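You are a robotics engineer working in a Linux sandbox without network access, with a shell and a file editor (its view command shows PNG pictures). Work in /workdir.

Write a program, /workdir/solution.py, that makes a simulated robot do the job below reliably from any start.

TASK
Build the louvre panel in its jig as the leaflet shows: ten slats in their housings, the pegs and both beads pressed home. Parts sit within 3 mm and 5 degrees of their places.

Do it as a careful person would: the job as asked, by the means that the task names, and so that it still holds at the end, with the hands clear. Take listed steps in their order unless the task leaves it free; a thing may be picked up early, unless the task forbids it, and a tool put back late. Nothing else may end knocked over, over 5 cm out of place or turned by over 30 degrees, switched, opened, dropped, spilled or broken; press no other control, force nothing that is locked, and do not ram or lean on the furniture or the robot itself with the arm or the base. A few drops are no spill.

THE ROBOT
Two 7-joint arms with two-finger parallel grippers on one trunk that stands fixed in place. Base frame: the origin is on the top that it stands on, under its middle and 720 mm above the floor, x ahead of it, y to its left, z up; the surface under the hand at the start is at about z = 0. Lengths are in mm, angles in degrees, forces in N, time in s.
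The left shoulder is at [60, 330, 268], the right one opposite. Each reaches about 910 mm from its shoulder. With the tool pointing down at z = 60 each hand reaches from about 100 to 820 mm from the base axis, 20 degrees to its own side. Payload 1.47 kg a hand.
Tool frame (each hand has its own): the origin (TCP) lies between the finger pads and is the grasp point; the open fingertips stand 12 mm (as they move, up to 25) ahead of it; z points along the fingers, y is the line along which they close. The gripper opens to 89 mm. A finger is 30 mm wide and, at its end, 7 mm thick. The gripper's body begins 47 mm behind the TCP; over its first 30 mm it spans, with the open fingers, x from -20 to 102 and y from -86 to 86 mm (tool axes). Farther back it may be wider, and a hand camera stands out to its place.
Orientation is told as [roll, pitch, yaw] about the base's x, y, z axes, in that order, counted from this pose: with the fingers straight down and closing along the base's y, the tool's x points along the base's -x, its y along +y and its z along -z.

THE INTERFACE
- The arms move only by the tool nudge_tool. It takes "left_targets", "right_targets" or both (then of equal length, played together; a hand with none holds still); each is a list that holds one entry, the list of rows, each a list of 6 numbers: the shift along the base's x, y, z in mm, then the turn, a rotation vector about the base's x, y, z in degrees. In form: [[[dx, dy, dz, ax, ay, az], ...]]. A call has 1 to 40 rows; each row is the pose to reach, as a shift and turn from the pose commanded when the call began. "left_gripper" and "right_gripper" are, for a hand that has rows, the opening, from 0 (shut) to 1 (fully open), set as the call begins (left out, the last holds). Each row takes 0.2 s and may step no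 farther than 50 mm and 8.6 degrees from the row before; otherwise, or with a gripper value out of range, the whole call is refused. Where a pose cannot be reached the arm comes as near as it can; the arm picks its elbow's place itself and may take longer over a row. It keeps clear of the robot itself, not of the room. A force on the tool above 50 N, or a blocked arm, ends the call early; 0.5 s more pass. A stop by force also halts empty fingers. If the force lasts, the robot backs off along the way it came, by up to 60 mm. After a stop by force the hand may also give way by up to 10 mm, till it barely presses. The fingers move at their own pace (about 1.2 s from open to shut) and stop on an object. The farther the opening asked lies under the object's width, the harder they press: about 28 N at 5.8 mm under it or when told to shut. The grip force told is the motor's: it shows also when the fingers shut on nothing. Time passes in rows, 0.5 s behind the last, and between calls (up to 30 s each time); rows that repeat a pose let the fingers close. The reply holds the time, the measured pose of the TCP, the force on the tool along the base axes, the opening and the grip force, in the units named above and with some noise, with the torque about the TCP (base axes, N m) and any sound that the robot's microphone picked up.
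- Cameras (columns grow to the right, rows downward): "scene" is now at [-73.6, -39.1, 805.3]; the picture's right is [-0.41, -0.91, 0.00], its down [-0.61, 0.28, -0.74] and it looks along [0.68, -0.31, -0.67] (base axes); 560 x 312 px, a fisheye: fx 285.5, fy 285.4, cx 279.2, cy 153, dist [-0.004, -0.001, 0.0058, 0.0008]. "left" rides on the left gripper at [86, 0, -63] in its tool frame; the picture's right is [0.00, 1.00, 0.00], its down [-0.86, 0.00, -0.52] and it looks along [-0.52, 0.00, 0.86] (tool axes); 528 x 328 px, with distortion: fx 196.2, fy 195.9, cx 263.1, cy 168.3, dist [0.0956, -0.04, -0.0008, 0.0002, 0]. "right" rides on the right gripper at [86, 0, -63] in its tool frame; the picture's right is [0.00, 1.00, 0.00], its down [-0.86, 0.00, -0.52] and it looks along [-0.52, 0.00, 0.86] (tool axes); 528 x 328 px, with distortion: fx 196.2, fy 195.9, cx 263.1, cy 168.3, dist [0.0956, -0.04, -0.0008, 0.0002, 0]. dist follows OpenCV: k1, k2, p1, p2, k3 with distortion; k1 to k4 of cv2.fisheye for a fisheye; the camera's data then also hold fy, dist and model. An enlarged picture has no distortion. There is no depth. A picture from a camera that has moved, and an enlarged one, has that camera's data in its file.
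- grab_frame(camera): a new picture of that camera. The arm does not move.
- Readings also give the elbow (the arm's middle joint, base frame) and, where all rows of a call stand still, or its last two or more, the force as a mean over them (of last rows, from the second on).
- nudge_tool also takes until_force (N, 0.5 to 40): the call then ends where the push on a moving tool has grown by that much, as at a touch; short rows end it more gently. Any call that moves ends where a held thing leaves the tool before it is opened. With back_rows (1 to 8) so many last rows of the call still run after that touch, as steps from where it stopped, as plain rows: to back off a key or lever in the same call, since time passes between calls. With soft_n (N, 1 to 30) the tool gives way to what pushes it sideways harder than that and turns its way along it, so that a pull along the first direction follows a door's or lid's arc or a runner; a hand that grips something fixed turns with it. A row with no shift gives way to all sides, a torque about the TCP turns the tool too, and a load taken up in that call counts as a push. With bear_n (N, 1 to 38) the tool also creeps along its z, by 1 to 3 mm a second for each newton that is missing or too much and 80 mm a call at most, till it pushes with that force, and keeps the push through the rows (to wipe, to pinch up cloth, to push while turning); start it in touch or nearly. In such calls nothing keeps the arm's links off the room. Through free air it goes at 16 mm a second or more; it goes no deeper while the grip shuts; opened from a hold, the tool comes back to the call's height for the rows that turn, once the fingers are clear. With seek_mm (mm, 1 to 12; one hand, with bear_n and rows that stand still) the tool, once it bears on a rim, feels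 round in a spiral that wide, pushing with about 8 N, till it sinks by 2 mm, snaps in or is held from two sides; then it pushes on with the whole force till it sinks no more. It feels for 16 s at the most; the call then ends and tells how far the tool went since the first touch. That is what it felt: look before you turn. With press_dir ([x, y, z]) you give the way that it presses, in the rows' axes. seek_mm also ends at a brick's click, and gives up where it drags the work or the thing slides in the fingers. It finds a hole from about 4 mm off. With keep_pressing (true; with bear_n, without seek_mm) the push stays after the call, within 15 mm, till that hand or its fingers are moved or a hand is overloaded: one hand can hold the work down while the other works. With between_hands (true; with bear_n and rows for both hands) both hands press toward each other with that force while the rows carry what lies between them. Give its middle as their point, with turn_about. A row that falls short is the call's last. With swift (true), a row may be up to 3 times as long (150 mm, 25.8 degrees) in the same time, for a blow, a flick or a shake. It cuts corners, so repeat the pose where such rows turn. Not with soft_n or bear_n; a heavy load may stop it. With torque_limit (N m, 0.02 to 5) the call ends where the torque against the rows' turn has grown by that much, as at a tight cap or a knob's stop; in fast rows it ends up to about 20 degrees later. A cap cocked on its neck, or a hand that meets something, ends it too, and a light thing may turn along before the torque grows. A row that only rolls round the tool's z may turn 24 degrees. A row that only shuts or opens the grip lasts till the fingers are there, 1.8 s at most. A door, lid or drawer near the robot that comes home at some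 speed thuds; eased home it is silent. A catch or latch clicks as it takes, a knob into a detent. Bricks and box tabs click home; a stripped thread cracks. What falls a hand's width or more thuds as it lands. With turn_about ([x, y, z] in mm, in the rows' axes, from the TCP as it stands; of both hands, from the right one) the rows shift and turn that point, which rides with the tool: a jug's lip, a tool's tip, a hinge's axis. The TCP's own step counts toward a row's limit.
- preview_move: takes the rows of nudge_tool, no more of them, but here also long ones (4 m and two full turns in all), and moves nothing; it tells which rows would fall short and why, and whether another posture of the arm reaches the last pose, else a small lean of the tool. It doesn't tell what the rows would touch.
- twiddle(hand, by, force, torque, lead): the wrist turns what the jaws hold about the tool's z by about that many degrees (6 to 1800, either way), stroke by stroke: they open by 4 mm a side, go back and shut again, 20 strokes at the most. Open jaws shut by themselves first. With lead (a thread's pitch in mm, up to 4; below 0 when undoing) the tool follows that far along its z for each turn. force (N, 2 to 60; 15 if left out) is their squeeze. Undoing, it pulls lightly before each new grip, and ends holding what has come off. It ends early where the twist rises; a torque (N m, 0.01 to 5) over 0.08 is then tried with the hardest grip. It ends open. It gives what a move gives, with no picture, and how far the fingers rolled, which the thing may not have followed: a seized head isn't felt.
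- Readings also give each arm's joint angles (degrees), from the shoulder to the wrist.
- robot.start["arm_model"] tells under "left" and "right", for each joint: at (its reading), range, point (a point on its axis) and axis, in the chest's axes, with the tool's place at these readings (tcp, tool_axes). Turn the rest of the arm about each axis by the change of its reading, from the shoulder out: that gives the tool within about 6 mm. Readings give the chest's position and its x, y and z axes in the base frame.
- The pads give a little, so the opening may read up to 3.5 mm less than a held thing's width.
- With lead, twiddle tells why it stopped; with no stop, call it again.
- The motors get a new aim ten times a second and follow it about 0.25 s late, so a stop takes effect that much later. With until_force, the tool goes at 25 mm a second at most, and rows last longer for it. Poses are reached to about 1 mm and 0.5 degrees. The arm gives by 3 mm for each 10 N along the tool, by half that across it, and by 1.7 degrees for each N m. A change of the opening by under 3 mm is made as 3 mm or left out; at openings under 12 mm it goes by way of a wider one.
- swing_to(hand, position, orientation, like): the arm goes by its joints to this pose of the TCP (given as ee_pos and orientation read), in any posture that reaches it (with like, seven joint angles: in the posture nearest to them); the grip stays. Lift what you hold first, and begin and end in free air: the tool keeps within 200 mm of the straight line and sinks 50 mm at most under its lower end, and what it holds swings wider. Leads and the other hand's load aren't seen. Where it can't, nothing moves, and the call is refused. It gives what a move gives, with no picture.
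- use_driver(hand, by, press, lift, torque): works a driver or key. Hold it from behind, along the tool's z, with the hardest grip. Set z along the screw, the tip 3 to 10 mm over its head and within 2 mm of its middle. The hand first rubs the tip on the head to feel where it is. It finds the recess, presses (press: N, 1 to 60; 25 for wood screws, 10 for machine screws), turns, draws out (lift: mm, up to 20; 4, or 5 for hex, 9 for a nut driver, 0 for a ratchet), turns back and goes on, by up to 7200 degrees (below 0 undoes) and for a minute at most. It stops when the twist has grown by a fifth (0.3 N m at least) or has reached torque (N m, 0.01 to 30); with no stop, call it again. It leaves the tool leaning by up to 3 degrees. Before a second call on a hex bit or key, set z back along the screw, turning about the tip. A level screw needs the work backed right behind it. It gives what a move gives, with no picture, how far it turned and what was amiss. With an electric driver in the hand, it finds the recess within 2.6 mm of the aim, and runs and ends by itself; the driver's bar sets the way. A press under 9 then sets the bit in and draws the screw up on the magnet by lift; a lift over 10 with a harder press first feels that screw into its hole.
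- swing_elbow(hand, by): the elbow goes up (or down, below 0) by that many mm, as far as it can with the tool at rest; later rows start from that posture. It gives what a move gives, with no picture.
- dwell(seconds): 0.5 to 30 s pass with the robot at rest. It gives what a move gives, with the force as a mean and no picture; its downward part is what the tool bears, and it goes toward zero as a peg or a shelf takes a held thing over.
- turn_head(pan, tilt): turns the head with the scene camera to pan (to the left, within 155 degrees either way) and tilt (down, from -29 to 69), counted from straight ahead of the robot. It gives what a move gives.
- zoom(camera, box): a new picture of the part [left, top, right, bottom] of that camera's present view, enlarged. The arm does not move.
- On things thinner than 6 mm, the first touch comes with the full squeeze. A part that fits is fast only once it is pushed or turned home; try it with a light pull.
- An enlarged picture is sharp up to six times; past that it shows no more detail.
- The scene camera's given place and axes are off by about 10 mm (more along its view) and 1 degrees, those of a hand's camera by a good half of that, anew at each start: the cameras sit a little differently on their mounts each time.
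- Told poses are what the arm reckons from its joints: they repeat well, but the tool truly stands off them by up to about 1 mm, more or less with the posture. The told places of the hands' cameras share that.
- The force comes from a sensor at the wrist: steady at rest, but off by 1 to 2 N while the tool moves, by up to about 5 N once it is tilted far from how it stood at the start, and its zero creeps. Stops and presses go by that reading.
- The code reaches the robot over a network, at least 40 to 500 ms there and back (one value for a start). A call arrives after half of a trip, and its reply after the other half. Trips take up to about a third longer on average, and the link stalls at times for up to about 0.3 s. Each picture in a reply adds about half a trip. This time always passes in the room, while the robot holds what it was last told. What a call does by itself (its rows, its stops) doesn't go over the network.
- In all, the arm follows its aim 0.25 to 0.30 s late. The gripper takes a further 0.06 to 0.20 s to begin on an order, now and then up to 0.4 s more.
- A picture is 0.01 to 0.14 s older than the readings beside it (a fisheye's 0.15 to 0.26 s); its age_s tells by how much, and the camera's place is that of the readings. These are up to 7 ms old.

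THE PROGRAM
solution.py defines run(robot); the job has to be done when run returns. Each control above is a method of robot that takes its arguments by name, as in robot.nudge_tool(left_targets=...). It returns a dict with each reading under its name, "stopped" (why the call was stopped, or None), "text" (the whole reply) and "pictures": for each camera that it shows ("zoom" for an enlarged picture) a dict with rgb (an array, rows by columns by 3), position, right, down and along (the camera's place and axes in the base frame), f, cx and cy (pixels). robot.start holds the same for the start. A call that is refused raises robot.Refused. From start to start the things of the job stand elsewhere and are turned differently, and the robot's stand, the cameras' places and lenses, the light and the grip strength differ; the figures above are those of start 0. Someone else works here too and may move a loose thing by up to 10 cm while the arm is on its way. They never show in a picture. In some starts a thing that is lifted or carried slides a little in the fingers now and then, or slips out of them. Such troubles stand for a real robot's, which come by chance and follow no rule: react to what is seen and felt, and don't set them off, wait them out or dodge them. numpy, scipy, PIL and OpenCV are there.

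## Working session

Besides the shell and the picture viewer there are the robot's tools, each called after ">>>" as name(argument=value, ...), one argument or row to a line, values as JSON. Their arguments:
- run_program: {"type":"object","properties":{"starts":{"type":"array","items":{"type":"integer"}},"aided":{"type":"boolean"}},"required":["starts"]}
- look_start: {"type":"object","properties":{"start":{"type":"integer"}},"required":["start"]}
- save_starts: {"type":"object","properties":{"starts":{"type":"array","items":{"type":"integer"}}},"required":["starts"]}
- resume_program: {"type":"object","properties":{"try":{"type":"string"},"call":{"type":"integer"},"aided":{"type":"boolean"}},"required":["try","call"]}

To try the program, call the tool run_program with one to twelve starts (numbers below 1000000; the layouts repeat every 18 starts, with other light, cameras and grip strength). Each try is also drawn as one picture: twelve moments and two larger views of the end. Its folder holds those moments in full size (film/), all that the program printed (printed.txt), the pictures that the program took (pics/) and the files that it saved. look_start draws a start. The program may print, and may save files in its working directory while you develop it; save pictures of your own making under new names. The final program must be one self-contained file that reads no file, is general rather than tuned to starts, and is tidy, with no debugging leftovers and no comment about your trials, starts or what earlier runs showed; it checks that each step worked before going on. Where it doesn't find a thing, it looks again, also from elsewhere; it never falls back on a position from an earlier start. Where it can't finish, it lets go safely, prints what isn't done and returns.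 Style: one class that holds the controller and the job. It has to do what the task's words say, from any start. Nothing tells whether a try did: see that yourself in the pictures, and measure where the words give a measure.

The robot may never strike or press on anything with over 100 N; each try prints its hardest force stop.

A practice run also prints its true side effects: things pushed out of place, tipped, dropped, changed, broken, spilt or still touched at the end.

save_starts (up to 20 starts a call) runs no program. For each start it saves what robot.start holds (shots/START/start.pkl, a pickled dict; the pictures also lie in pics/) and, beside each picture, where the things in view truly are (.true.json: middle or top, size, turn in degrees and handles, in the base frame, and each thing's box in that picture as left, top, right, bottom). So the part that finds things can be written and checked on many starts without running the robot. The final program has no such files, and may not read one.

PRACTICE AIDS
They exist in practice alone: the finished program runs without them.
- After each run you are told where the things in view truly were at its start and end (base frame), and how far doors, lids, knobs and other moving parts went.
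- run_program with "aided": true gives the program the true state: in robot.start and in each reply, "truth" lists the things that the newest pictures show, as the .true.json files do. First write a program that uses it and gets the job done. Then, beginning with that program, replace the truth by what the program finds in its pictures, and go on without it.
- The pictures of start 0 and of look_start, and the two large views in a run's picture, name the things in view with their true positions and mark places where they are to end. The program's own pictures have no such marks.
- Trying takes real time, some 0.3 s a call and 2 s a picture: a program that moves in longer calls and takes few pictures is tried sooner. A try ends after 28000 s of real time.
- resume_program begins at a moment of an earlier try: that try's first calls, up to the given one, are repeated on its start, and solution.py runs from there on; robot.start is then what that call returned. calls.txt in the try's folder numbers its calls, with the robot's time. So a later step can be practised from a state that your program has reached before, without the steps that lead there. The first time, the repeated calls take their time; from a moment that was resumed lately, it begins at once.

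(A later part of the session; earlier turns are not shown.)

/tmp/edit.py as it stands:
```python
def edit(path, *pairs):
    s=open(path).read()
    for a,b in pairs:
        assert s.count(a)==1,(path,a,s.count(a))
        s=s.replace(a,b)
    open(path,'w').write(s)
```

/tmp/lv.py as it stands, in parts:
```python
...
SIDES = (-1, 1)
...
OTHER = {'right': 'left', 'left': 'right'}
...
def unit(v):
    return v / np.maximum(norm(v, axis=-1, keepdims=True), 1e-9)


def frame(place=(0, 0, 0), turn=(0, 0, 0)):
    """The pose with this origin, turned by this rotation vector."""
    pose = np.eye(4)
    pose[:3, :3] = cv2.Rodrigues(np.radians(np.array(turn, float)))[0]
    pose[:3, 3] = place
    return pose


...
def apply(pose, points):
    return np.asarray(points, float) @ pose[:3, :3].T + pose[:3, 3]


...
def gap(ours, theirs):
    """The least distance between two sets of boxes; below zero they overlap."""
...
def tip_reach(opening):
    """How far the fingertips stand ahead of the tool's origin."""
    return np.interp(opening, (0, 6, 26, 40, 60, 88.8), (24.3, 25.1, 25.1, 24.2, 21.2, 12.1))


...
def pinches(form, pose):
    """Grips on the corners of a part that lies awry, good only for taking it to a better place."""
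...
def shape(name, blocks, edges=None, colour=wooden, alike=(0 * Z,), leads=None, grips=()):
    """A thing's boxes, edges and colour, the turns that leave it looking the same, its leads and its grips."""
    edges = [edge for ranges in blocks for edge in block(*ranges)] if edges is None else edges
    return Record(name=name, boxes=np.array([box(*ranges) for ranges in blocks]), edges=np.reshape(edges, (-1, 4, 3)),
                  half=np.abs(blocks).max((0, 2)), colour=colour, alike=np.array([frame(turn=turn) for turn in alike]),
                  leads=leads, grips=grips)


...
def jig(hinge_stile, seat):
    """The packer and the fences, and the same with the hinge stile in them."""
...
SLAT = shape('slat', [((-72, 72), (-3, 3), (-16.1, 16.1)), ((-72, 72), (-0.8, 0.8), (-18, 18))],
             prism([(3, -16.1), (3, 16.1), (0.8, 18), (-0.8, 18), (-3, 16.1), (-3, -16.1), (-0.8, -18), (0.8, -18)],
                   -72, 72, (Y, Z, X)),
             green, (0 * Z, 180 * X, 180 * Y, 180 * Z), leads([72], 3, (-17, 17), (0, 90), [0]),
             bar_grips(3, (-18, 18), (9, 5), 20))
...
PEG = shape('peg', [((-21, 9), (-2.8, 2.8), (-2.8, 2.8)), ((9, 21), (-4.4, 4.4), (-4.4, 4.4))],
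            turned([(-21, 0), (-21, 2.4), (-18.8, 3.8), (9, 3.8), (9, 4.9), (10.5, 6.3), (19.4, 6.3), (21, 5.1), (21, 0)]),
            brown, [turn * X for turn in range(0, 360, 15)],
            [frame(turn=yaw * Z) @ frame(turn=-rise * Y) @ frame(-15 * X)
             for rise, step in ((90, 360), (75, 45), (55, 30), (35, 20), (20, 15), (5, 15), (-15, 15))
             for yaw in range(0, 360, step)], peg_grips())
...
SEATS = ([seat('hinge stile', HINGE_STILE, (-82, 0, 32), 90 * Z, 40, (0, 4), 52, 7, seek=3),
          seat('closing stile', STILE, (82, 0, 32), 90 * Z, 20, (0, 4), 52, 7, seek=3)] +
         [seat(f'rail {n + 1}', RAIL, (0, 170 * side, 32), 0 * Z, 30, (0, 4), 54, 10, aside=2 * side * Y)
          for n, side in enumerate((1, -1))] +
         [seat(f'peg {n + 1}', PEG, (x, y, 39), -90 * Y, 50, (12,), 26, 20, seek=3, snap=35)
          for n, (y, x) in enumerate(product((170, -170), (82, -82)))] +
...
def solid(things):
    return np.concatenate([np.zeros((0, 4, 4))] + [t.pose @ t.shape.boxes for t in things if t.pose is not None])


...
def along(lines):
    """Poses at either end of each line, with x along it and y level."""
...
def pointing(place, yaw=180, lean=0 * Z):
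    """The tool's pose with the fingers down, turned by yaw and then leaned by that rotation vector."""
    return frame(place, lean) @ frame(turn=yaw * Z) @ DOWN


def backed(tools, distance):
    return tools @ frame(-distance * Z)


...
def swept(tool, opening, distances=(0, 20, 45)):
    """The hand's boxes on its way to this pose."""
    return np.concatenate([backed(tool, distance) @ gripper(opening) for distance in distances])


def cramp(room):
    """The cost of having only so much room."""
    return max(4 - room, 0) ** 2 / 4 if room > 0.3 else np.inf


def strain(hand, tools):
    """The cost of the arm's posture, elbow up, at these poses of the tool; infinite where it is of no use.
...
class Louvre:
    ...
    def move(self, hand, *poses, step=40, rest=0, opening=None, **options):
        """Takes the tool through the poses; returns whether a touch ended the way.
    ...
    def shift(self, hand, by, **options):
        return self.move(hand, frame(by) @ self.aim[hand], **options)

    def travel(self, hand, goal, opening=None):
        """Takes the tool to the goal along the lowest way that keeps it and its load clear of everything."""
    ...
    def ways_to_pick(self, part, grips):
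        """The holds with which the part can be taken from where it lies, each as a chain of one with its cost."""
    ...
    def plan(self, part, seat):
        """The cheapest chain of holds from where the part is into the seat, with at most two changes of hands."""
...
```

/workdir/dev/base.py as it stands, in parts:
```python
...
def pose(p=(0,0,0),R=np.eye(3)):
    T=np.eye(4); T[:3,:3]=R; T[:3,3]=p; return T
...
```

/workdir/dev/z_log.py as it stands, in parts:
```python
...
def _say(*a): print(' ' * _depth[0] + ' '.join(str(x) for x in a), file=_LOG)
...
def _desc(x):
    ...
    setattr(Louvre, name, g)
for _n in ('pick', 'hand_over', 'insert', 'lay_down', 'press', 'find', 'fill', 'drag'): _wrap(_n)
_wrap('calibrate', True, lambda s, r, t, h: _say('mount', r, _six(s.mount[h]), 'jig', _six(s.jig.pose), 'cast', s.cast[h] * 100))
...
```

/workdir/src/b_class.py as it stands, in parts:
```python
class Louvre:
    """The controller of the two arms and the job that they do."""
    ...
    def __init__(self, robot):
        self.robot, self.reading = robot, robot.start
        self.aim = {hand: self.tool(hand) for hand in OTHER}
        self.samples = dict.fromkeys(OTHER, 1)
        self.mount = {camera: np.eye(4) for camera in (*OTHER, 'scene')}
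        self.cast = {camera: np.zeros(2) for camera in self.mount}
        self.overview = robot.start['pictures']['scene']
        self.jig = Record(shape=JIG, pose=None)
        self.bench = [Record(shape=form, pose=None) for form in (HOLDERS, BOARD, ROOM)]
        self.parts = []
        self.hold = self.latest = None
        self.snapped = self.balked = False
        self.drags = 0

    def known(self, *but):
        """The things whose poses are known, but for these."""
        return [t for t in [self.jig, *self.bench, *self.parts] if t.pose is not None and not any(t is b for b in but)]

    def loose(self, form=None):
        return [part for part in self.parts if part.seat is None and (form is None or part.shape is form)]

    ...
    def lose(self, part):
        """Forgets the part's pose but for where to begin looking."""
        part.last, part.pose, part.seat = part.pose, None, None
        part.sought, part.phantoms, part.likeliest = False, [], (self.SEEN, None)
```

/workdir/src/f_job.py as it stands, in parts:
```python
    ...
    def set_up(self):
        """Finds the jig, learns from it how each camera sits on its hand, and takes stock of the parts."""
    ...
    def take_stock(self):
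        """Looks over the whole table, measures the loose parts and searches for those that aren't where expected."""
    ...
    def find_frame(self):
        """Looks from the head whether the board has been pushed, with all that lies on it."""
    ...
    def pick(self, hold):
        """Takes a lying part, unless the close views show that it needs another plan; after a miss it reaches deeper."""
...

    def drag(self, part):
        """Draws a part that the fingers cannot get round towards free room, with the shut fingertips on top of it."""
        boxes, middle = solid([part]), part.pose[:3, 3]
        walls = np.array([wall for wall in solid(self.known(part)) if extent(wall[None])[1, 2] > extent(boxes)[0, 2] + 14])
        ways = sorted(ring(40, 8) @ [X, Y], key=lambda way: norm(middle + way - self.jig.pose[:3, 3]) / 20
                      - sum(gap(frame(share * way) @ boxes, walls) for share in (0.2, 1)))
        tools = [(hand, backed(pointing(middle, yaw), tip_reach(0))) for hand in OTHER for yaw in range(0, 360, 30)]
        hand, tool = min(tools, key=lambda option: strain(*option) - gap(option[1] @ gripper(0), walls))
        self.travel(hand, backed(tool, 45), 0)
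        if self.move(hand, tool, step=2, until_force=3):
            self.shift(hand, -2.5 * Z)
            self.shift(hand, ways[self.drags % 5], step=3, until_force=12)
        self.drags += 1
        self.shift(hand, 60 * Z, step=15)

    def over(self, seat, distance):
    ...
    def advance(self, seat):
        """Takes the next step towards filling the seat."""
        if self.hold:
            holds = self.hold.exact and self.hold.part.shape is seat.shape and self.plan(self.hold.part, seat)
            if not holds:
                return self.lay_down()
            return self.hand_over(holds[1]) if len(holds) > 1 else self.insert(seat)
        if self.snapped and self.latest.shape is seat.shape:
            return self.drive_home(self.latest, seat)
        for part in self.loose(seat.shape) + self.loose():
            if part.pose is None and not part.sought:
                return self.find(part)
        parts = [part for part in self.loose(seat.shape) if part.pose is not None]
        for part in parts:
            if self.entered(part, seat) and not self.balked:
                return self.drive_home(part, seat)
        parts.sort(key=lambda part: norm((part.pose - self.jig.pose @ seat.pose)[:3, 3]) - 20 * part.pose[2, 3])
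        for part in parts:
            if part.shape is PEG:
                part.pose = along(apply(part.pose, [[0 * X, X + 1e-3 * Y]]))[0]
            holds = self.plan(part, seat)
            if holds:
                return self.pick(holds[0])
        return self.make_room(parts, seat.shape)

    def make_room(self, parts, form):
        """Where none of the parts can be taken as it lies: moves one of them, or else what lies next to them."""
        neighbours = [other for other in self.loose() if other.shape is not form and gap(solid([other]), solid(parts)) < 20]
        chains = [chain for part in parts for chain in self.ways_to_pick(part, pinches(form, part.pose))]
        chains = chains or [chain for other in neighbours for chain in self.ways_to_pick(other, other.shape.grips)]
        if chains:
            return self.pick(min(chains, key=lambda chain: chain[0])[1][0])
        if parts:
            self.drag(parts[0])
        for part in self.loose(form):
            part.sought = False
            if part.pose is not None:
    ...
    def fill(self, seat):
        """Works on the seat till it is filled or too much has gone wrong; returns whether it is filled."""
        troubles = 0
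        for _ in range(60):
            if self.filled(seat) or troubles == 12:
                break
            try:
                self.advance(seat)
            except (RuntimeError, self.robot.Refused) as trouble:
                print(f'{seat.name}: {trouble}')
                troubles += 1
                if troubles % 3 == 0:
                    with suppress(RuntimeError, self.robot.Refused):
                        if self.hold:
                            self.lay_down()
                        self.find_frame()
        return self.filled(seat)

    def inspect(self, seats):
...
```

View /workdir/pics/v1.png

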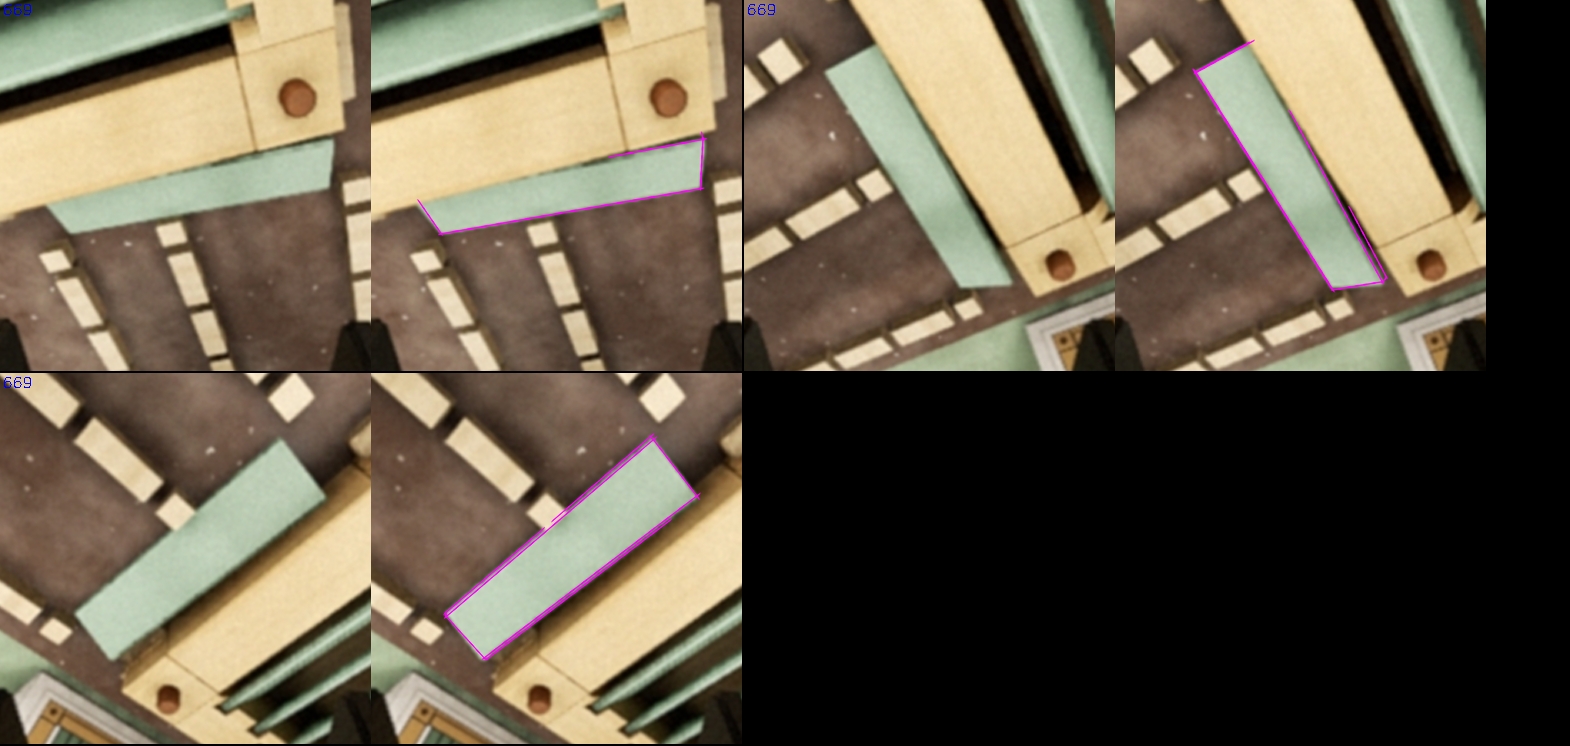

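```bash
cd /workdir/dev; python3 - <<'E'
from edit import edit
edit('../src/b_class.py',("self.drags = 0","self.shoves = 0"))
edit('../src/f_job.py',
("""    def drag(self, part):
""","""    def drag(self, part, variant):
"""),
("""ways[self.drags % 5], step=3, until_force=12)
        self.drags += 1
        self.shift(hand, 60 * Z, step=15)
""","""ways[variant % 5], step=3, until_force=12)
        self.shift(hand, 60 * Z, step=15)

    def pry(self, part, variant):
        \"\"\"Pushes a trapped part along its length with one finger and, once it jams, lifts that end out sideways.\"\"\"
        boxes, world, options = solid([part]), solid(self.known(part)), []
        end, far = apply(part.pose, np.outer(SIDES, part.shape.half * X))[::SIDES[variant % 2]]
        out = unit((end - far) * (1, 1, 0))
        for hand, side, aside, sink in product(OTHER, SIDES, range(-12, 13, 4), (-2, 0, 2, 4)):
            tip = end + 7 * out + aside * np.cross(Z, out) - sink * Z
            tool = pointing(tip, np.degrees(np.arctan2(out[1], out[0])) - 90 * side, 25 * np.cross(Z, out))
            tool = tool @ frame((0, -22 * side, -tip_reach(44)))
            options.append((strain(hand, tool) + cramp(gap(swept(tool, 44), world) + 2) + abs(aside) / 4 - sink, hand, tool))
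        cost, hand, tool = min(options, key=lambda option: option[0])
        if cost == np.inf:
            return
        self.travel(hand, backed(tool, 45), 44)
        if self.move(hand, tool, step=2, until_force=3):
            self.shift(hand, Z)
        if self.shift(hand, -60 * out, step=2, until_force=5):
            lift = min(part.shape.half[0] / 2, 36)
            self.shift(hand, lift * Z, step=1.5, bear_n=6, press_dir=(-out).tolist())
            swings = [[frame(far, side * angle * Z) @ frame(-far) for angle in range(2, 23, 2)] for side in SIDES]
            swing = max(swings, key=lambda turns: gap(frame(14 * Z) @ turns[-1] @ boxes, world))
            self.move(hand, *(swing @ self.aim[hand]), until_force=6)
            self.shift(hand, -lift / 2 * Z, step=2, until_force=4)
        self.shift(hand, 12 * out, step=3, until_force=6)
        self.shift(hand, 60 * Z, step=15)
"""),
("""        parts.sort(key=lambda part: norm((part.pose - self.jig.pose @ seat.pose)[:3, 3]) - 20 * part.pose[2, 3])
        for part in parts:
            if part.shape is PEG:
                part.pose = along(apply(part.pose, [[0 * X, X + 1e-3 * Y]]))[0]
            holds = self.plan(part, seat)
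            if holds:
                return self.pick(holds[0])
        return self.make_room(parts, seat.shape)

    def make_room(self, parts, form):
        \"\"\"Where none of the parts can be taken as it lies: moves one of them, or else what lies next to them.\"\"\"
        neighbours = [other for other in self.loose() if other.shape is not form and gap(solid([other]), solid(parts)) < 20]
        chains = [chain for part in parts for chain in self.ways_to_pick(part, pinches(form, part.pose))]
        chains = chains or [chain for other in neighbours for chain in self.ways_to_pick(other, other.shape.grips)]
        if chains:
            return self.pick(min(chains, key=lambda chain: chain[0])[1][0])
        if parts:
            self.drag(parts[0])
        for part in self.loose(form):
""","""        way_in = np.concatenate([self.jig.pose @ frame(out * seat.way) @ seat.pose @ seat.shape.boxes for out in (0, 25, 50)])
        parts = [part for part in self.loose() if gap(solid([part]), way_in) < 3] or parts
        parts.sort(key=lambda part: norm((part.pose - self.jig.pose @ seat.pose)[:3, 3]) - 20 * part.pose[2, 3])
        for part in parts:
            if part.shape is PEG:
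                part.pose = along(apply(part.pose, [[0 * X, X + 1e-3 * Y]]))[0]
            holds = part.shape is seat.shape and self.plan(part, seat)
            if holds:
                return self.pick(holds[0])
        return self.make_room(parts, seat.shape)

    def make_room(self, parts, form):
        \"\"\"Where none of the parts can be built in as it lies: moves one of them, or else what lies next to them.\"\"\"
        neighbours = [other for other in self.loose() if other.shape is not form and gap(solid([other]), solid(parts)) < 20]
        chains = [chain for part in parts for chain in self.ways_to_pick(part, pinches(part.shape, part.pose))]
        chains = chains or [chain for other in neighbours for chain in self.ways_to_pick(other, other.shape.grips)]
        if chains:
            return self.pick(min(chains, key=lambda chain: chain[0])[1][0])
        if parts:
            self.shoves += 1
            (self.pry, self.drag)[self.shoves % 2](parts[0], self.shoves // 2)
        for part in self.loose(form) + parts:
"""),
("""                        self.find_frame()
""","""                        self.find_frame()
                        self.take_stock()
"""))
edit('z_log.py',("'fill', 'drag')","'fill', 'drag', 'pry')"))
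E
grep -n "drag" sum.py; cat > z_gutter.py <<'E'
import random
_rng = random.Random()
_insert0 = Louvre.insert
def _insert(self, seat):
    part, hand = self.hold.part, self.hold.hand
    if part.shape is SLAT and not getattr(part, 'dropped', False) and abs(part.pose[2, 2]) > .9:
        part.dropped = True
        place = self.jig.pose @ frame((_rng.uniform(-35, 35), _rng.uniform(203, 218), _rng.uniform(65, 85)), _rng.uniform(-45, 0) * X)
        turn = max(SLAT.alike, key=lambda t: np.trace((inv(part.pose) @ place @ t)[:3, :3]))
        self.travel(hand, place @ turn @ self.hold.pose)
        _say('DROP', _desc(part))
        self.hold = None; self.move(hand, opening=22); self.lose(part)
        raise RuntimeError('dropped')
    return _insert0(self, seat)
Louvre.insert = _insert
_advance0 = Louvre.advance
def _advance(self, seat):
    hidden = []
    if seat.shape is SLAT and any(getattr(p, 'dropped', False) for p in self.loose(SLAT)):
        plan0 = self.plan
        self.plan = lambda part, seat: plan0(part, seat) if getattr(part, 'dropped', False) else []
        room0 = self.make_room
        self.make_room = lambda parts, form: room0([p for p in parts if getattr(p, 'dropped', False)], form)
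    try: return _advance0(self, seat)
    finally: vars(self).pop('plan', None); vars(self).pop('make_room', None)
Louvre.advance = _advance
def _main(L):
    L.set_up()
    print([L.fill(seat) for seat in SEATS[:8]])
    for p in L.parts: 
        if p.shape is SLAT and (inv(L.jig.pose) @ p.pose)[1, 3] < 260: p.dropped = False
    for seat in SEATS[8:18]:
        if not L.fill(seat): break
E
```

```text
16:        if '> drag' in l: add('G')
```

```bash
cd /workdir; ls; ls runs | tail -20; cat build.sh; wc -l src/*.py dev/*.py
```

```text
build.sh
dev
pics
runs
shots
solution.py
src
start0
039_start64
039_start68
041_start59
042_start58
043_start61
043_start62
043_start63
043_start65
043_start66
043_start82
044_start10
044_start12
044_start14
044_start82
045_start61
045_start62
045_start63
045_start65
045_start66
045_start82
#!/bin/bash
# build.sh [extra dev files...]
cd /workdir; cat src/[a-y]_*.py "$@" > solution.py; python3 -c "import solution" && wc -l solution.py; rm -rf __pycache__
   461 src/a_geometry.py
    38 src/b_class.py
   304 src/c_vision.py
   137 src/d_motion.py
    71 src/e_plan.py
   544 src/f_job.py
   116 dev/aided1.py
    68 dev/base.py
    29 dev/cal1.py
     6 dev/edit.py
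     8 dev/g1.py
    56 dev/h.py
    16 dev/l1.py
    19 dev/l2.py
    18 dev/l3.py
    14 dev/mont.py
    13 dev/o1.py
    14 dev/o2.py
     8 dev/p1.py
    10 dev/p10.py
    15 dev/p11.py
    11 dev/p12.py
    13 dev/p13.py
     5 dev/p14.py
    11 dev/p15.py
    10 dev/p16.py
    14 dev/p2.py
    10 dev/p3.py
    10 dev/p4.py
    11 dev/p5.py
    50 dev/p6.py
    14 dev/p7.py
    11 dev/p8.py
    13 dev/p9.py
    37 dev/q1.py
    24 dev/q2.py
    14 dev/q3.py
    16 dev/q4.py
    16 dev/q5.py
     8 dev/q6.py
    17 dev/q7.py
    20 dev/state.py
    25 dev/sum.py
    18 dev/t1.py
    10 dev/t2.py
    37 dev/t3.py
    27 dev/t4.py
    17 dev/t5.py
    15 dev/t6.py
    16 dev/t7.py
    10 dev/t8.py
     9 dev/v1.py
     6 dev/v2.py
    60 dev/vis.py
    19 dev/w1.py
    12 dev/w2.py
    17 dev/w3.py
    18 dev/w4.py
     4 dev/z_beads.py
     4 dev/z_cont.py
    20 dev/z_drop.py
    33 dev/z_gutter.py
    17 dev/z_jit.py
    87 dev/z_log.py
     5 dev/z_park.py
     8 dev/z_probe1.py
    12 dev/z_push.py
    11 dev/z_state.py
     3 dev/z_upto8.py
    11 dev/z_x1.py
  2831 total
```

```bash
cd /workdir; cat src/a_geometry.py src/b_class.py
```

```text
"""Builds a louvre panel in its jig with two arms and their hand cameras.

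Poses are 4 x 4 matrices in the base frame, lengths are mm and angles degrees. A box is the
matrix that maps the cube from -1 to 1 onto it. An edge sample is four vectors: a point, the
stretch of edge around it and the normals of the two faces that meet there. A part's own x runs along
its length, a peg's towards its head; the z of the others points up when they are built in.
"""
from contextlib import suppress
from itertools import product
from types import SimpleNamespace as Record

import cv2
import numpy as np
from numpy.linalg import inv, norm
from scipy.spatial.transform import Rotation

X, Y, Z = np.eye(3)
SIDES = (-1, 1)
DOWN = np.diag([-1.0, 1, -1, 1])
SHOULDERS = {'right': np.array([60.0, -330, 268]), 'left': np.array([60.0, 330, 268])}
OTHER = {'right': 'left', 'left': 'right'}
FULLY_OPEN = 88.8
HOUSINGS = -127.7 + 28 * np.arange(10)
VIVID = 3 * np.eye(3) - 2 / 3


def unit(v):
    return v / np.maximum(norm(v, axis=-1, keepdims=True), 1e-9)


def frame(place=(0, 0, 0), turn=(0, 0, 0)):
    """The pose with this origin, turned by this rotation vector."""
    pose = np.eye(4)
    pose[:3, :3] = cv2.Rodrigues(np.radians(np.array(turn, float)))[0]
    pose[:3, 3] = place
    return pose


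def turn_of(pose):
    return Rotation.from_matrix(pose[:3, :3]).as_rotvec(degrees=True)


def apply(pose, points):
    return np.asarray(points, float) @ pose[:3, :3].T + pose[:3, 3]


def box(x, y, z):
    low, high = np.sort(np.array([x, y, z], float)).T
    return frame((low + high) / 2) @ np.diag([*(high - low) / 2, 1])


def grown(boxes, margin):
    boxes = np.array(boxes)
    boxes[:, :3, :3] *= 1 + margin / norm(boxes[:, :3, :3], axis=1, keepdims=True)
    return boxes


def extent(boxes):
    """The lowest and the highest coordinates that the boxes reach."""
    sizes = abs(boxes[:, :3, :3]).sum(2)
    return np.array([(boxes[:, :3, 3] - sizes).min(0), (boxes[:, :3, 3] + sizes).max(0)])


def gap(ours, theirs):
    """The least distance between two sets of boxes; below zero they overlap."""
    apart = ours[:, None, :3, 3] - theirs[None, :, :3, 3]
    sizes = [abs(b[:, :3, :3]).sum(2) for b in (ours, theirs)]
    i, j = np.nonzero((abs(apart) - sizes[0][:, None] - sizes[1][None]).max(2) < 20)
    if not len(i):
        return 20.0
    a, b = ours[i, :3, :3].transpose(0, 2, 1), theirs[j, :3, :3].transpose(0, 2, 1)
    axes = unit(np.concatenate([a, b, np.cross(a[:, :, None], b[:, None]).reshape(-1, 9, 3) + 1e-6 * X], 1))
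    spans = abs(axes @ np.concatenate([a, b], 1).transpose(0, 2, 1)).sum(2)
    return (abs(axes @ apart[i, j, :, None])[..., 0] - spans).max(1).min()


def first_hit(boxes, starts, ends):
    """The share of each line from a start to an end that lies before the first box."""
    back = inv(boxes)
    a, b = (np.atleast_2d(p) @ back[:, :3, :3].transpose(0, 2, 1) + back[:, None, :3, 3] for p in (starts, ends))
    rate = 1 / (b - a + 1e-12)
    middle, half = -a * rate, abs(rate)
    enter, leave = (middle - half).max(2), (middle + half).min(2)
    return np.where((enter < leave) & (leave > 0), enter, 1).min(0).clip(0, 1)


def gripper(opening):
    """The hand's boxes in its tool frame; the first two are the fingertips."""
    tip, inner = tip_reach(opening), opening / 2
    fingers = [((-half, half), (side * inner, side * (inner + thick)), (tip - back, tip - front))
               for half, thick, front, back in ((15, 8.5, 0, 18), (15, 14, 18, 36), (15, 22, 36, 56), (12, 42, 56, 105))
               for side in SIDES]
    body = [((-24, 24), (-52, 52), (-100, -47)), ((-38, 38), (-50, 50), (-250, -85)), ((-57, -30), (-18, 18), (-125, -72)),
            ((72, 104), (-22, 22), (-95, -66))]
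    return np.array([box(*ranges) for ranges in fingers + body])


def tip_reach(opening):
    """How far the fingertips stand ahead of the tool's origin."""
    return np.interp(opening, (0, 6, 26, 40, 60, 88.8), (24.3, 25.1, 25.1, 24.2, 21.2, 12.1))


def grip(spot, yaw, depth, width, cost):
    """A way to hold a part: the tool's pose in the part's frame, with the fingertips that deep under the spot."""
    pose = spot @ frame(turn=yaw * Z) @ DOWN @ frame((depth - tip_reach(width)) * Z)
    return Record(pose=pose, depth=depth, width=width, cost=cost)


def bar_grips(across, up, depths, stride):
    grips = []
    for face, stage, pitch, yaw, depth in product((0, 90, 180, 270), range(-2, 3), (-20, 0, 20), (0, 180), depths):
        corners = apply(frame(turn=-face * X), [(0, -across, up[0]), (0, across, up[1])])
        spot = frame(turn=face * X) @ frame((stage * stride, corners[:, 1].mean(), corners[:, 2].max()), pitch * Y)
        grips.append(grip(spot, yaw, depth, np.ptp(corners[:, 1]), stage ** 2 + abs(pitch) / 5 + 3 * (depth < depths[0])))
    return grips


def peg_grips():
    """Grips on the head from its end, and on the shank or the head from the side."""
    grips = []
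    for roll in (frame(turn=angle * X) for angle in range(0, 360, 45)):
        grips += [grip(roll @ frame(21 * X, (90 + pitch) * Y), 0, depth, 12.6, cost)
                  for pitch, depth, cost in ((0, 10, 0), (-15, 8, 5), (15, 8, 5), (-25, 6, 10), (25, 6, 10))]
        grips += [grip(roll @ frame(x * X), yaw, depth, width, cost) for yaw in (0, 180)
                  for x, depth, width, cost in ((-13, 7, 8, 0), (-13, 2.5, 8, 2), (22, 7, 12.6, 0), (22, 4, 12.6, 2))]
    return grips


def pinches(form, pose):
    """Grips on the corners of a part that lies awry, good only for taking it to a better place."""
    grips, ahead = [], np.degrees(np.arctan2(pose[1, 0], pose[0, 0]))
    shares, yaws = ([0], range(0, 360, 30)) if form is PEG else (np.arange(-3, 4) * 0.27, (0, 180))
    for share, yaw, roll, pitch in product(shares, yaws, (-24, -12, 0, 12, 24), (-20, 0, 20)):
        spot = inv(pose) @ frame(apply(pose, share * form.half * X), (ahead + yaw) * Z) @ frame(turn=(roll, pitch, 0))
        points = apply(inv(spot), form.edges[:, 0])
        _, y, z = points[abs(points[:, 0]) < 12].T
        if len(y) and np.ptp(y) < 60:
            spot = spot @ frame((0, y.min() + np.ptp(y) / 2, min(z[y < y.min() + 1].max(), z[y > y.max() - 1].max())))
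            grips += [grip(spot, 0, depth, np.ptp(y), 8 * share ** 2 + abs(pitch) / 5 - depth) for depth in (5, 2, 0)]
    return grips


def line(start, end, face, other):
    start, end = np.array(start, float), np.array(end, float)
    count = int(np.ceil(norm(end - start) ** 0.75 / 2.5))
    step = (end - start) / count
    return [[start + step * (i + 0.5), step, face, other] for i in range(count)]


def ring(radius, count=16):
    angles = np.arange(count) * 2 * np.pi / count
    return radius * np.c_[np.cos(angles), np.sin(angles)]


def hole(middle, radius, face):
    return [[np.add(middle, (radius * x, radius * y, 0)), (-y * radius * 0.8, x * radius * 0.8, 0), face, face] for x, y in ring(1, 8)]


def prism(outline, low, high, axes=(X, Y, Z)):
    """The edges of an anticlockwise outline in the first two axes, drawn out along the third."""
    corners = np.array(outline, float)
    following = np.roll(corners, -1, 0)
    faces = unit((following - corners) @ [-Y, X])
    edges = []
    for a, b, face, before in zip(corners, following, faces, np.roll(faces, 1, 0)):
        edges += line((*a, low), (*b, low), face, -Z) + line((*a, high), (*b, high), face, Z)
        edges += line((*a, low), (*a, high), face, before)
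    return list(np.array(edges) @ np.array(axes))


def turned(profile, count=16):
    """The edges of a solid turned about x; the profile lists x and radius from end to end."""
    (x, radius), edges = np.transpose(profile), []
    slopes = unit(np.c_[-np.diff(radius), np.diff(x)])
    for angle in np.arange(count) * 360 / count:
        outs = [frame(turn=(angle + more * 180 / count) * X)[:3, 1] for more in (-1, 0, 1)]
        faces = [slopes @ [X, out] for out in outs]
        points = np.outer(x, X) + np.outer(radius, outs[1])
        for i in range(1, len(x) - 1):
            edges.append([points[i], np.cross(X, outs[1]) * radius[i] * 2 * np.pi / count, faces[1][i - 1], faces[1][i]])
            if i < len(x) - 2:
                edges += line(points[i], points[i + 1], faces[0][i], faces[2][i])
    return edges


def block(x, y, z):
    x, y, z = np.sort([x, y, z])
    return prism([(x[0], y[0]), (x[1], y[0]), (x[1], y[1]), (x[0], y[1])], *z)


def wooden(red, yellow, level):
    return (red > -0.035) & (yellow > np.maximum(red + 0.02, 0.11)) | (level > 240)


def green(red, yellow, level):
    return (red < -0.06) & (yellow > 0.02)


def brown(red, yellow, level):
    return (red > 0.24) & (yellow > 0.26) & (yellow < 1.6 * red)


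def shape(name, blocks, edges=None, colour=wooden, alike=(0 * Z,), leads=None, grips=()):
    """A thing's boxes, edges and colour, the turns that leave it looking the same, its leads and its grips."""
    edges = [edge for ranges in blocks for edge in block(*ranges)] if edges is None else edges
    return Record(name=name, boxes=np.array([box(*ranges) for ranges in blocks]), edges=np.reshape(edges, (-1, 4, 3)),
                  half=np.abs(blocks).max((0, 2)), colour=colour, alike=np.array([frame(turn=turn) for turn in alike]),
                  leads=leads, grips=grips)


def leads(starts, across, up, faces=(0, 90, 180, 270), yaws=(0, 180), rolls=(-32, -16, 0, 16, 32, 45)):
    """The poses in which an upper long edge of a bar runs along x from the origin."""
    poses = []
    for start, face, yaw, roll, side in product(starts, faces, yaws, rolls, SIDES):
        lying = frame(turn=yaw * Z) @ frame(turn=face * X)
        corners = apply(lying, [(0, -across, up[0]), (0, across, up[1])])
        corner = -start, np.sort(corners[:, 1])[max(side, 0)], corners[:, 2].max()
        poses.append(frame(turn=roll * X) @ frame(np.negative(corner)) @ lying)
    return np.array(poses)


def lapped(name, length, shoulder, width, lap, holes, marks=(), alike=(0 * Z,)):
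    """A frame member whose ends are halved; lap is the side, up or down, that is cut away."""
    outline = [(-length, -17), (length, -17), (length, 0), (shoulder, 0), (shoulder, 17), (-shoulder, 17),
               (-shoulder, 0), (-length, 0)]
    edges = prism(outline, -width, width, (X, lap * Z, Y)) + list(marks)
    for side in SIDES:
        edges += hole((side * holes, 0, 0), 4.1, lap * Z) + hole((side * holes, 0, -17 * lap), 4.1, -lap * Z)
    blocks = [((-length, length), (-width, width), (0, -17 * lap)), ((-shoulder, shoulder), (-width, width), (0, 17 * lap))]
    return shape(name, blocks, edges, wooden, alike, leads((length, shoulder), width, (-17, 17), yaws=(0, 180)[len(alike) - 1:]),
                 bar_grips(width, (-17, 17), (19.5, 12), length / 5))


def stile(name, side):
    """A stile with its housings on this side."""
    marks = [edge for end in SIDES for edge in hole((100 * end, 5.2 * side, 17), 2.6, Z)]
    for middle in HOUSINGS:
        near, far = middle + 9.9, middle + 23.2
        marks += line((near, 9 * side, 17), (far, 9 * side, 17), Z, Z)
        for x, wall in ((near, middle - 4.7), (far, middle + 4.7)):
            marks += line((x, 9 * side, 17), (x, 18 * side, 17), Z, Z)
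            marks += line((wall - 7, 18 * side, -7), (wall + 11, 18 * side, 11), side * Y, side * Y)
    form = lapped(name, 190, 149.4, 18, 1, 170, marks)
    x, y, z = form.edges[:, 0].T
    mouth = (y == 18 * side) & (z == 17) & (form.edges[:, 1, 0] != 0) & (x > -120) & ((x + 120) % 28 < 17)
    form.edges = form.edges[~mouth]
    return form


def jig(hinge_stile, seat):
    """The packer and the fences, and the same with the hinge stile in them."""
    blocks = [((-63, 63), (-140, 140), (15, 18))]
    for i, j in product(SIDES, SIDES):
        blocks += [((100.6 * i, 112.6 * i), (150 * j, 190 * j), (15, 26.3)), ((66 * i, 100 * i), (190.6 * j, 202.6 * j), (15, 26.3))]
    bare = shape('jig', blocks)
    loaded = shape('jig', blocks, leads=np.concatenate([leads([140], 63, (15, 18), [0], rolls=[0]) @ frame(turn=90 * Z),
                                                        leads([63], 140, (15, 18), [0], rolls=[0])]))
    edges = hinge_stile.edges @ seat[:3, :3].T
    edges[:, 0] += seat[:3, 3]
    loaded.edges = np.concatenate([bare.edges, edges])
    loaded.boxes = np.concatenate([bare.boxes, seat @ hinge_stile.boxes])
    return bare, loaded


HINGE_STILE, STILE = stile('hinge stile', -1), stile('closing stile', 1)
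RAIL = lapped('rail', 100, 63.3, 20, -1, 82, alike=(0 * Z, 180 * Z))
SLAT = shape('slat', [((-72, 72), (-3, 3), (-16.1, 16.1)), ((-72, 72), (-0.8, 0.8), (-18, 18))],
             prism([(3, -16.1), (3, 16.1), (0.8, 18), (-0.8, 18), (-3, 16.1), (-3, -16.1), (-0.8, -18), (0.8, -18)],
                   -72, 72, (Y, Z, X)),
             green, (0 * Z, 180 * X, 180 * Y, 180 * Z), leads([72], 3, (-17, 17), (0, 90), [0]),
             bar_grips(3, (-18, 18), (9, 5), 20))
BEAD = shape('bead', [((-148, 148), (-13, 13), (-1, 6.8)), ((-148, 148), (-10.4, 10.4), (0, 9))] +
             [((x - 2, x + 2), (-2, 2), (-9, -1)) for x in (-100, 100)],
             prism([(13, -1), (13, 6.8), (10.4, 9), (-10.4, 9), (-13, 6.8), (-13, -1)], -148, 148, (Y, Z, X)),
             wooden, (0 * Z, 180 * Z), leads([148], 13, (-1, 8), yaws=[0]), bar_grips(13, (-1, 9), (8, 5), 38))
PEG = shape('peg', [((-21, 9), (-2.8, 2.8), (-2.8, 2.8)), ((9, 21), (-4.4, 4.4), (-4.4, 4.4))],
            turned([(-21, 0), (-21, 2.4), (-18.8, 3.8), (9, 3.8), (9, 4.9), (10.5, 6.3), (19.4, 6.3), (21, 5.1), (21, 0)]),
            brown, [turn * X for turn in range(0, 360, 15)],
            [frame(turn=yaw * Z) @ frame(turn=-rise * Y) @ frame(-15 * X)
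             for rise, step in ((90, 360), (75, 45), (55, 30), (35, 20), (20, 15), (5, 15), (-15, 15))
             for yaw in range(0, 360, step)], peg_grips())
HINGE_SEAT = frame((-82, 0, 32), 90 * Z)
JIG, LOADED_JIG = jig(HINGE_STILE, HINGE_SEAT)
HOLDERS = shape('holders', [((127, 153), (-456, -316), (15, 47.5))] +
                [((x - 10, x + 10), (-306, -220), (15, 25)) for x in (-75, 125)] +
                [((x - 7, x + 7), (228, 450), (15, 26.5)) for x in (-110, -10, 60, 160)])
BOARD = shape('board', [((-141, 192), (-460, 458), (0, 15))])
ROOM = shape('table and leaflet', [((-600, 235), (-560, 700), (-30, 0))] +
             [((-400, -158 - 19 * i), (-320, 380), (0, 45 * i + 45)) for i in range(6)], [])
TABLE = box((-260, 280), (-580, 640), (-5, 100))


def seat(name, form, place, turn, hover, shorts, opening, play, way=Z, seek=0, aside=0 * Y, snap=0):
    """Where a part belongs in the jig's frame, and how it gets there.

    It is lined up at hover mm along way and felt in, by a spiral as wide as seek or else by steps along its length
    while it keeps aside. It counts as entered within play of the end, is let go with the fingers at that opening one
    of the shorts before the end, and is then pressed home with the force snap if it is a push fit.
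    """
    return Record(name=name, shape=form, pose=frame(place, turn), hover=hover, shorts=shorts, opening=opening, play=play,
                  way=way, seek=seek, aside=aside, snap=snap)


SEATS = ([seat('hinge stile', HINGE_STILE, (-82, 0, 32), 90 * Z, 40, (0, 4), 52, 7, seek=3),
          seat('closing stile', STILE, (82, 0, 32), 90 * Z, 20, (0, 4), 52, 7, seek=3)] +
         [seat(f'rail {n + 1}', RAIL, (0, 170 * side, 32), 0 * Z, 30, (0, 4), 54, 10, aside=2 * side * Y)
          for n, side in enumerate((1, -1))] +
         [seat(f'peg {n + 1}', PEG, (x, y, 39), -90 * Y, 50, (12,), 26, 20, seek=3, snap=35)
          for n, (y, x) in enumerate(product((170, -170), (82, -82)))] +
         [seat(f'slat {n + 1}', SLAT, (0, y, 32), -45 * X, 48, (15, 20, 26, 30), 11, 34, unit(Y + Z))
          for n, y in enumerate(HOUSINGS[::-1])] +
         [seat(f'bead {n + 1}', BEAD, (x, 0, 50), 90 * Z, 18, (0, 3), 42, 6.5, seek=4, snap=36)
          for n, x in enumerate((76.8, -76.8))])
SUPPLY = ([(HINGE_STILE, HINGE_SEAT), (STILE, frame((163, 0, 32), 90 * Z))] +
          [(RAIL, frame((-30, y, 32))) for y in (-353, -425)] + [(BEAD, frame((25, y, 26))) for y in (-236, -290)] +
          [(SLAT, frame((x, 245 + 47 * i, 33))) for x in (-60, 110) for i in range(5)] +
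          [(PEG, frame((140, -332 - 36 * i, 39), -90 * Y)) for i in range(4)])


def solid(things):
    return np.concatenate([np.zeros((0, 4, 4))] + [t.pose @ t.shape.boxes for t in things if t.pose is not None])


def inward(edges):
    return edges[:, 0] - 3.3 * unit(edges[:, 2] + edges[:, 3])


def facing(edges, eye):
    """Which edges can be seen from the eye; a round surface shows only its outline."""
    front = ((eye[..., None, None, :] - edges[:, :1]) * edges[:, 2:]).sum(-1) > 0
    bend = (edges[:, 2] * edges[:, 3]).sum(1)
    return np.where((bend > 0.72) & (bend < 0.999), front[..., 0] ^ front[..., 1], front.any(-1))


def levers(axes, points, ways):
    """How far each point goes along its way for a shift along, or a turn about, each of the axes."""
    ways = ways @ axes[:3, :3]
    return np.c_[ways, np.radians(np.cross(apply(inv(axes), points), ways))]


def sample(image, spots):
    return cv2.remap(image, spots.astype(np.float32), None, cv2.INTER_LINEAR, borderMode=cv2.BORDER_REPLICATE)


def heading(ways, slack=0):
    """Which of eight directions in a picture the ways have, give or take the slack."""
    eighths = np.arctan2(ways[..., 1], ways[..., 0]) * 8 / np.pi
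    return np.array([(eighths + more).round().astype(int) % 8 for more in {0, -slack, slack}])


def same(form, pose, other, distance, angle):
    """Whether two poses of a shape lie within that distance and angle of each other."""
    change = inv(other) @ pose
    cosine = change[0, 0] if form is PEG else max((np.trace(change @ turn) - 2) / 2 for turn in form.alike)
    return norm(change[:3, 3]) < distance and cosine > np.cos(np.radians(angle))


def among(form, pose, others, distance, angle):
    return any(same(form, pose, other, distance, angle) for other in others)


def along(lines):
    """Poses at either end of each line, with x along it and y level."""
    lines = np.concatenate([lines, lines[:, ::-1]])
    ways = unit(lines[:, 1] - lines[:, 0])
    level = unit(np.cross(Z, ways))
    poses = np.tile(np.eye(4), (len(lines), 1, 1))
    poses[:, :3] = np.stack([ways, level, np.cross(ways, level), lines[:, 0]], -1)
    return poses


def upright(way):
    """The turn that takes the base's z to this direction."""
    return unit(np.cross(Z, way)) * np.degrees(np.arccos(np.clip(way[2], -1, 1)))


def jumps(*ranges):
    """All combinations of shifts along x and z and turns about y, each given as its limits and its step."""
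    return np.array([frame((x, 0, z), pitch * Y) for x, z, pitch in product(*(np.arange(a, b + 1, step) for a, b, step in ranges))])


LYING = (3, 3, 0.4, 0.3, 0.3, 2)
FLIPS = np.array([frame(turn=180 * axis) for axis in (0 * X, X, Y, Z)])
LENGTHWISE = jumps((-100, 100, 4), (0, 0, 1), (0, 0, 1))
SIDEWAYS = np.array([frame((x, y, 0)) for x, y in product(range(-9, 10, 3), repeat=2)])
IN_FINGERS = np.concatenate([jumps((0, 0, 1), (-4, 8, 4), (-42, 42, 3)), jumps((-24, 24, 4), (0, 0, 1), (0, 0, 1))])
IN_SEAT = jumps((0, 0, 1), (0, 36, 3), (-12, 12, 4))


def pointing(place, yaw=180, lean=0 * Z):
    """The tool's pose with the fingers down, turned by yaw and then leaned by that rotation vector."""
    return frame(place, lean) @ frame(turn=yaw * Z) @ DOWN


def backed(tools, distance):
    return tools @ frame(-distance * Z)


def leaning(tools):
    return np.degrees(np.arccos(np.clip(-tools[..., 2, 2], -1, 1)))


def bearing(hand, point):
    x, y, _ = point - SHOULDERS[hand]
    return np.degrees(np.arctan2(y, x))


def nearer(point):
    return 'left' if point[1] > 0 else 'right'


def swept(tool, opening, distances=(0, 20, 45)):
    """The hand's boxes on its way to this pose."""
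    return np.concatenate([backed(tool, distance) @ gripper(opening) for distance in distances])


def cramp(room):
    """The cost of having only so much room."""
    return max(4 - room, 0) ** 2 / 4 if room > 0.3 else np.inf


def strain(hand, tools):
    """The cost of the arm's posture, elbow up, at these poses of the tool; infinite where it is of no use.

    A low upper arm would lie on the leaflet, a straight wrist is singular and the wrist's roll has its limits.
    """
    z, reach = tools[..., :3, 2], tools[..., :3, 3] - SHOULDERS[hand]
    forearm = unit(reach * (1, 1, 0))
    for _ in range(3):
        out = unit(np.cross(np.cross(z, forearm), z))
        wrist = reach - 247 * z - 76 * out
        span = norm(wrist, axis=-1)
        rise = np.arcsin(wrist[..., 2] / span)
        at_shoulder, at_wrist = (np.arccos(np.clip((a * a + span ** 2 - b * b) / (2 * a * span), -1, 1))
                                 for a, b in ((297.7, 351.2), (351.2, 297.7)))
        slope = (rise - at_wrist - np.radians(12.7))[..., None]
        forearm = unit(wrist * (1, 1, 0)) * np.cos(slope) + Z * np.sin(slope)
    pitch = 79.8 - np.degrees(rise + at_shoulder)
    bend, roll = (np.degrees(np.arccos((a * b).sum(-1).clip(-1, 1))) for a, b in ((forearm, z), (out, tools[..., :3, 0])))
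    cost = (pitch - 41).clip(0) ** 2 / 10 + 6 * (pitch - 48).clip(0) + (30 - bend).clip(0) ** 2 / 20 + (roll / 90) ** 2
    return np.where((pitch < 57) & (bend > 15) & (bend < 150) & (roll < 155) & (span > 200) & (out[..., 2] < 0.8), cost, np.inf)


def between(hand, start, end, step):
    """Poses from the start to the end, a row apart, on the way that keeps the wrist's roll in its range."""
    def split(tool):
        lean = upright(-tool[:3, 2])
        x, y = (frame(turn=-lean) @ tool @ DOWN)[:2, 0]
        ahead = bearing(hand, backed(tool, 150)[:3, 3])
        return np.r_[tool[:3, 3], lean, (np.degrees(np.arctan2(y, x)) - ahead) % 360 + ahead]

    start, end = split(start), split(end)
    change = end - start
    count = int(max(norm(change[:3]) / step, (norm(change[3:6]) + abs(change[6])) / 8)) + 1
    return [pointing(row[:3], row[6], row[3:6]) for row in np.linspace(start, end, count + 1)[1:]]


PARKS = {'right': pointing((360, -430, 300)), 'left': pointing((350, 480, 300))}
EASY_POSTURE = [0, 0, 0, 120, 0, 60, 0]
MEETINGS = np.array([frame((x, y, 140), yaw * Z) @ frame(turn=spin * Y)
                     for x, y, yaw, spin in product((0, 50), (-80, 0, 80), (-25, 0, 25), range(0, 360, 45))])


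class Louvre:
    """The controller of the two arms and the job that they do."""

    SEEN = 0.33      # the agreement from which a thing counts as seen where it was expected
    FOUND = 0.45     # the same for a thing that was searched for
    GLIMPSED = 0.15  # the same for a peg in the shade between the fingers

    def __init__(self, robot):
        self.robot, self.reading = robot, robot.start
        self.aim = {hand: self.tool(hand) for hand in OTHER}
        self.samples = dict.fromkeys(OTHER, 1)
        self.mount = {camera: np.eye(4) for camera in (*OTHER, 'scene')}
        self.cast = {camera: np.zeros(2) for camera in self.mount}
        self.overview = robot.start['pictures']['scene']
        self.jig = Record(shape=JIG, pose=None)
        self.bench = [Record(shape=form, pose=None) for form in (HOLDERS, BOARD, ROOM)]
        self.parts = []
        self.hold = self.latest = None
        self.snapped = self.balked = False
        self.shoves = 0

    def known(self, *but):
        """The things whose poses are known, but for these."""
        return [t for t in [self.jig, *self.bench, *self.parts] if t.pose is not None and not any(t is b for b in but)]

    def loose(self, form=None):
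        return [part for part in self.parts if part.seat is None and (form is None or part.shape is form)]

    def filled(self, seat):
        return any(part.seat is seat for part in self.parts)

    def lose(self, part):
        """Forgets the part's pose but for where to begin looking."""
        part.last, part.pose, part.seat = part.pose, None, None
        part.sought, part.phantoms, part.likeliest = False, [], (self.SEEN, None)
```

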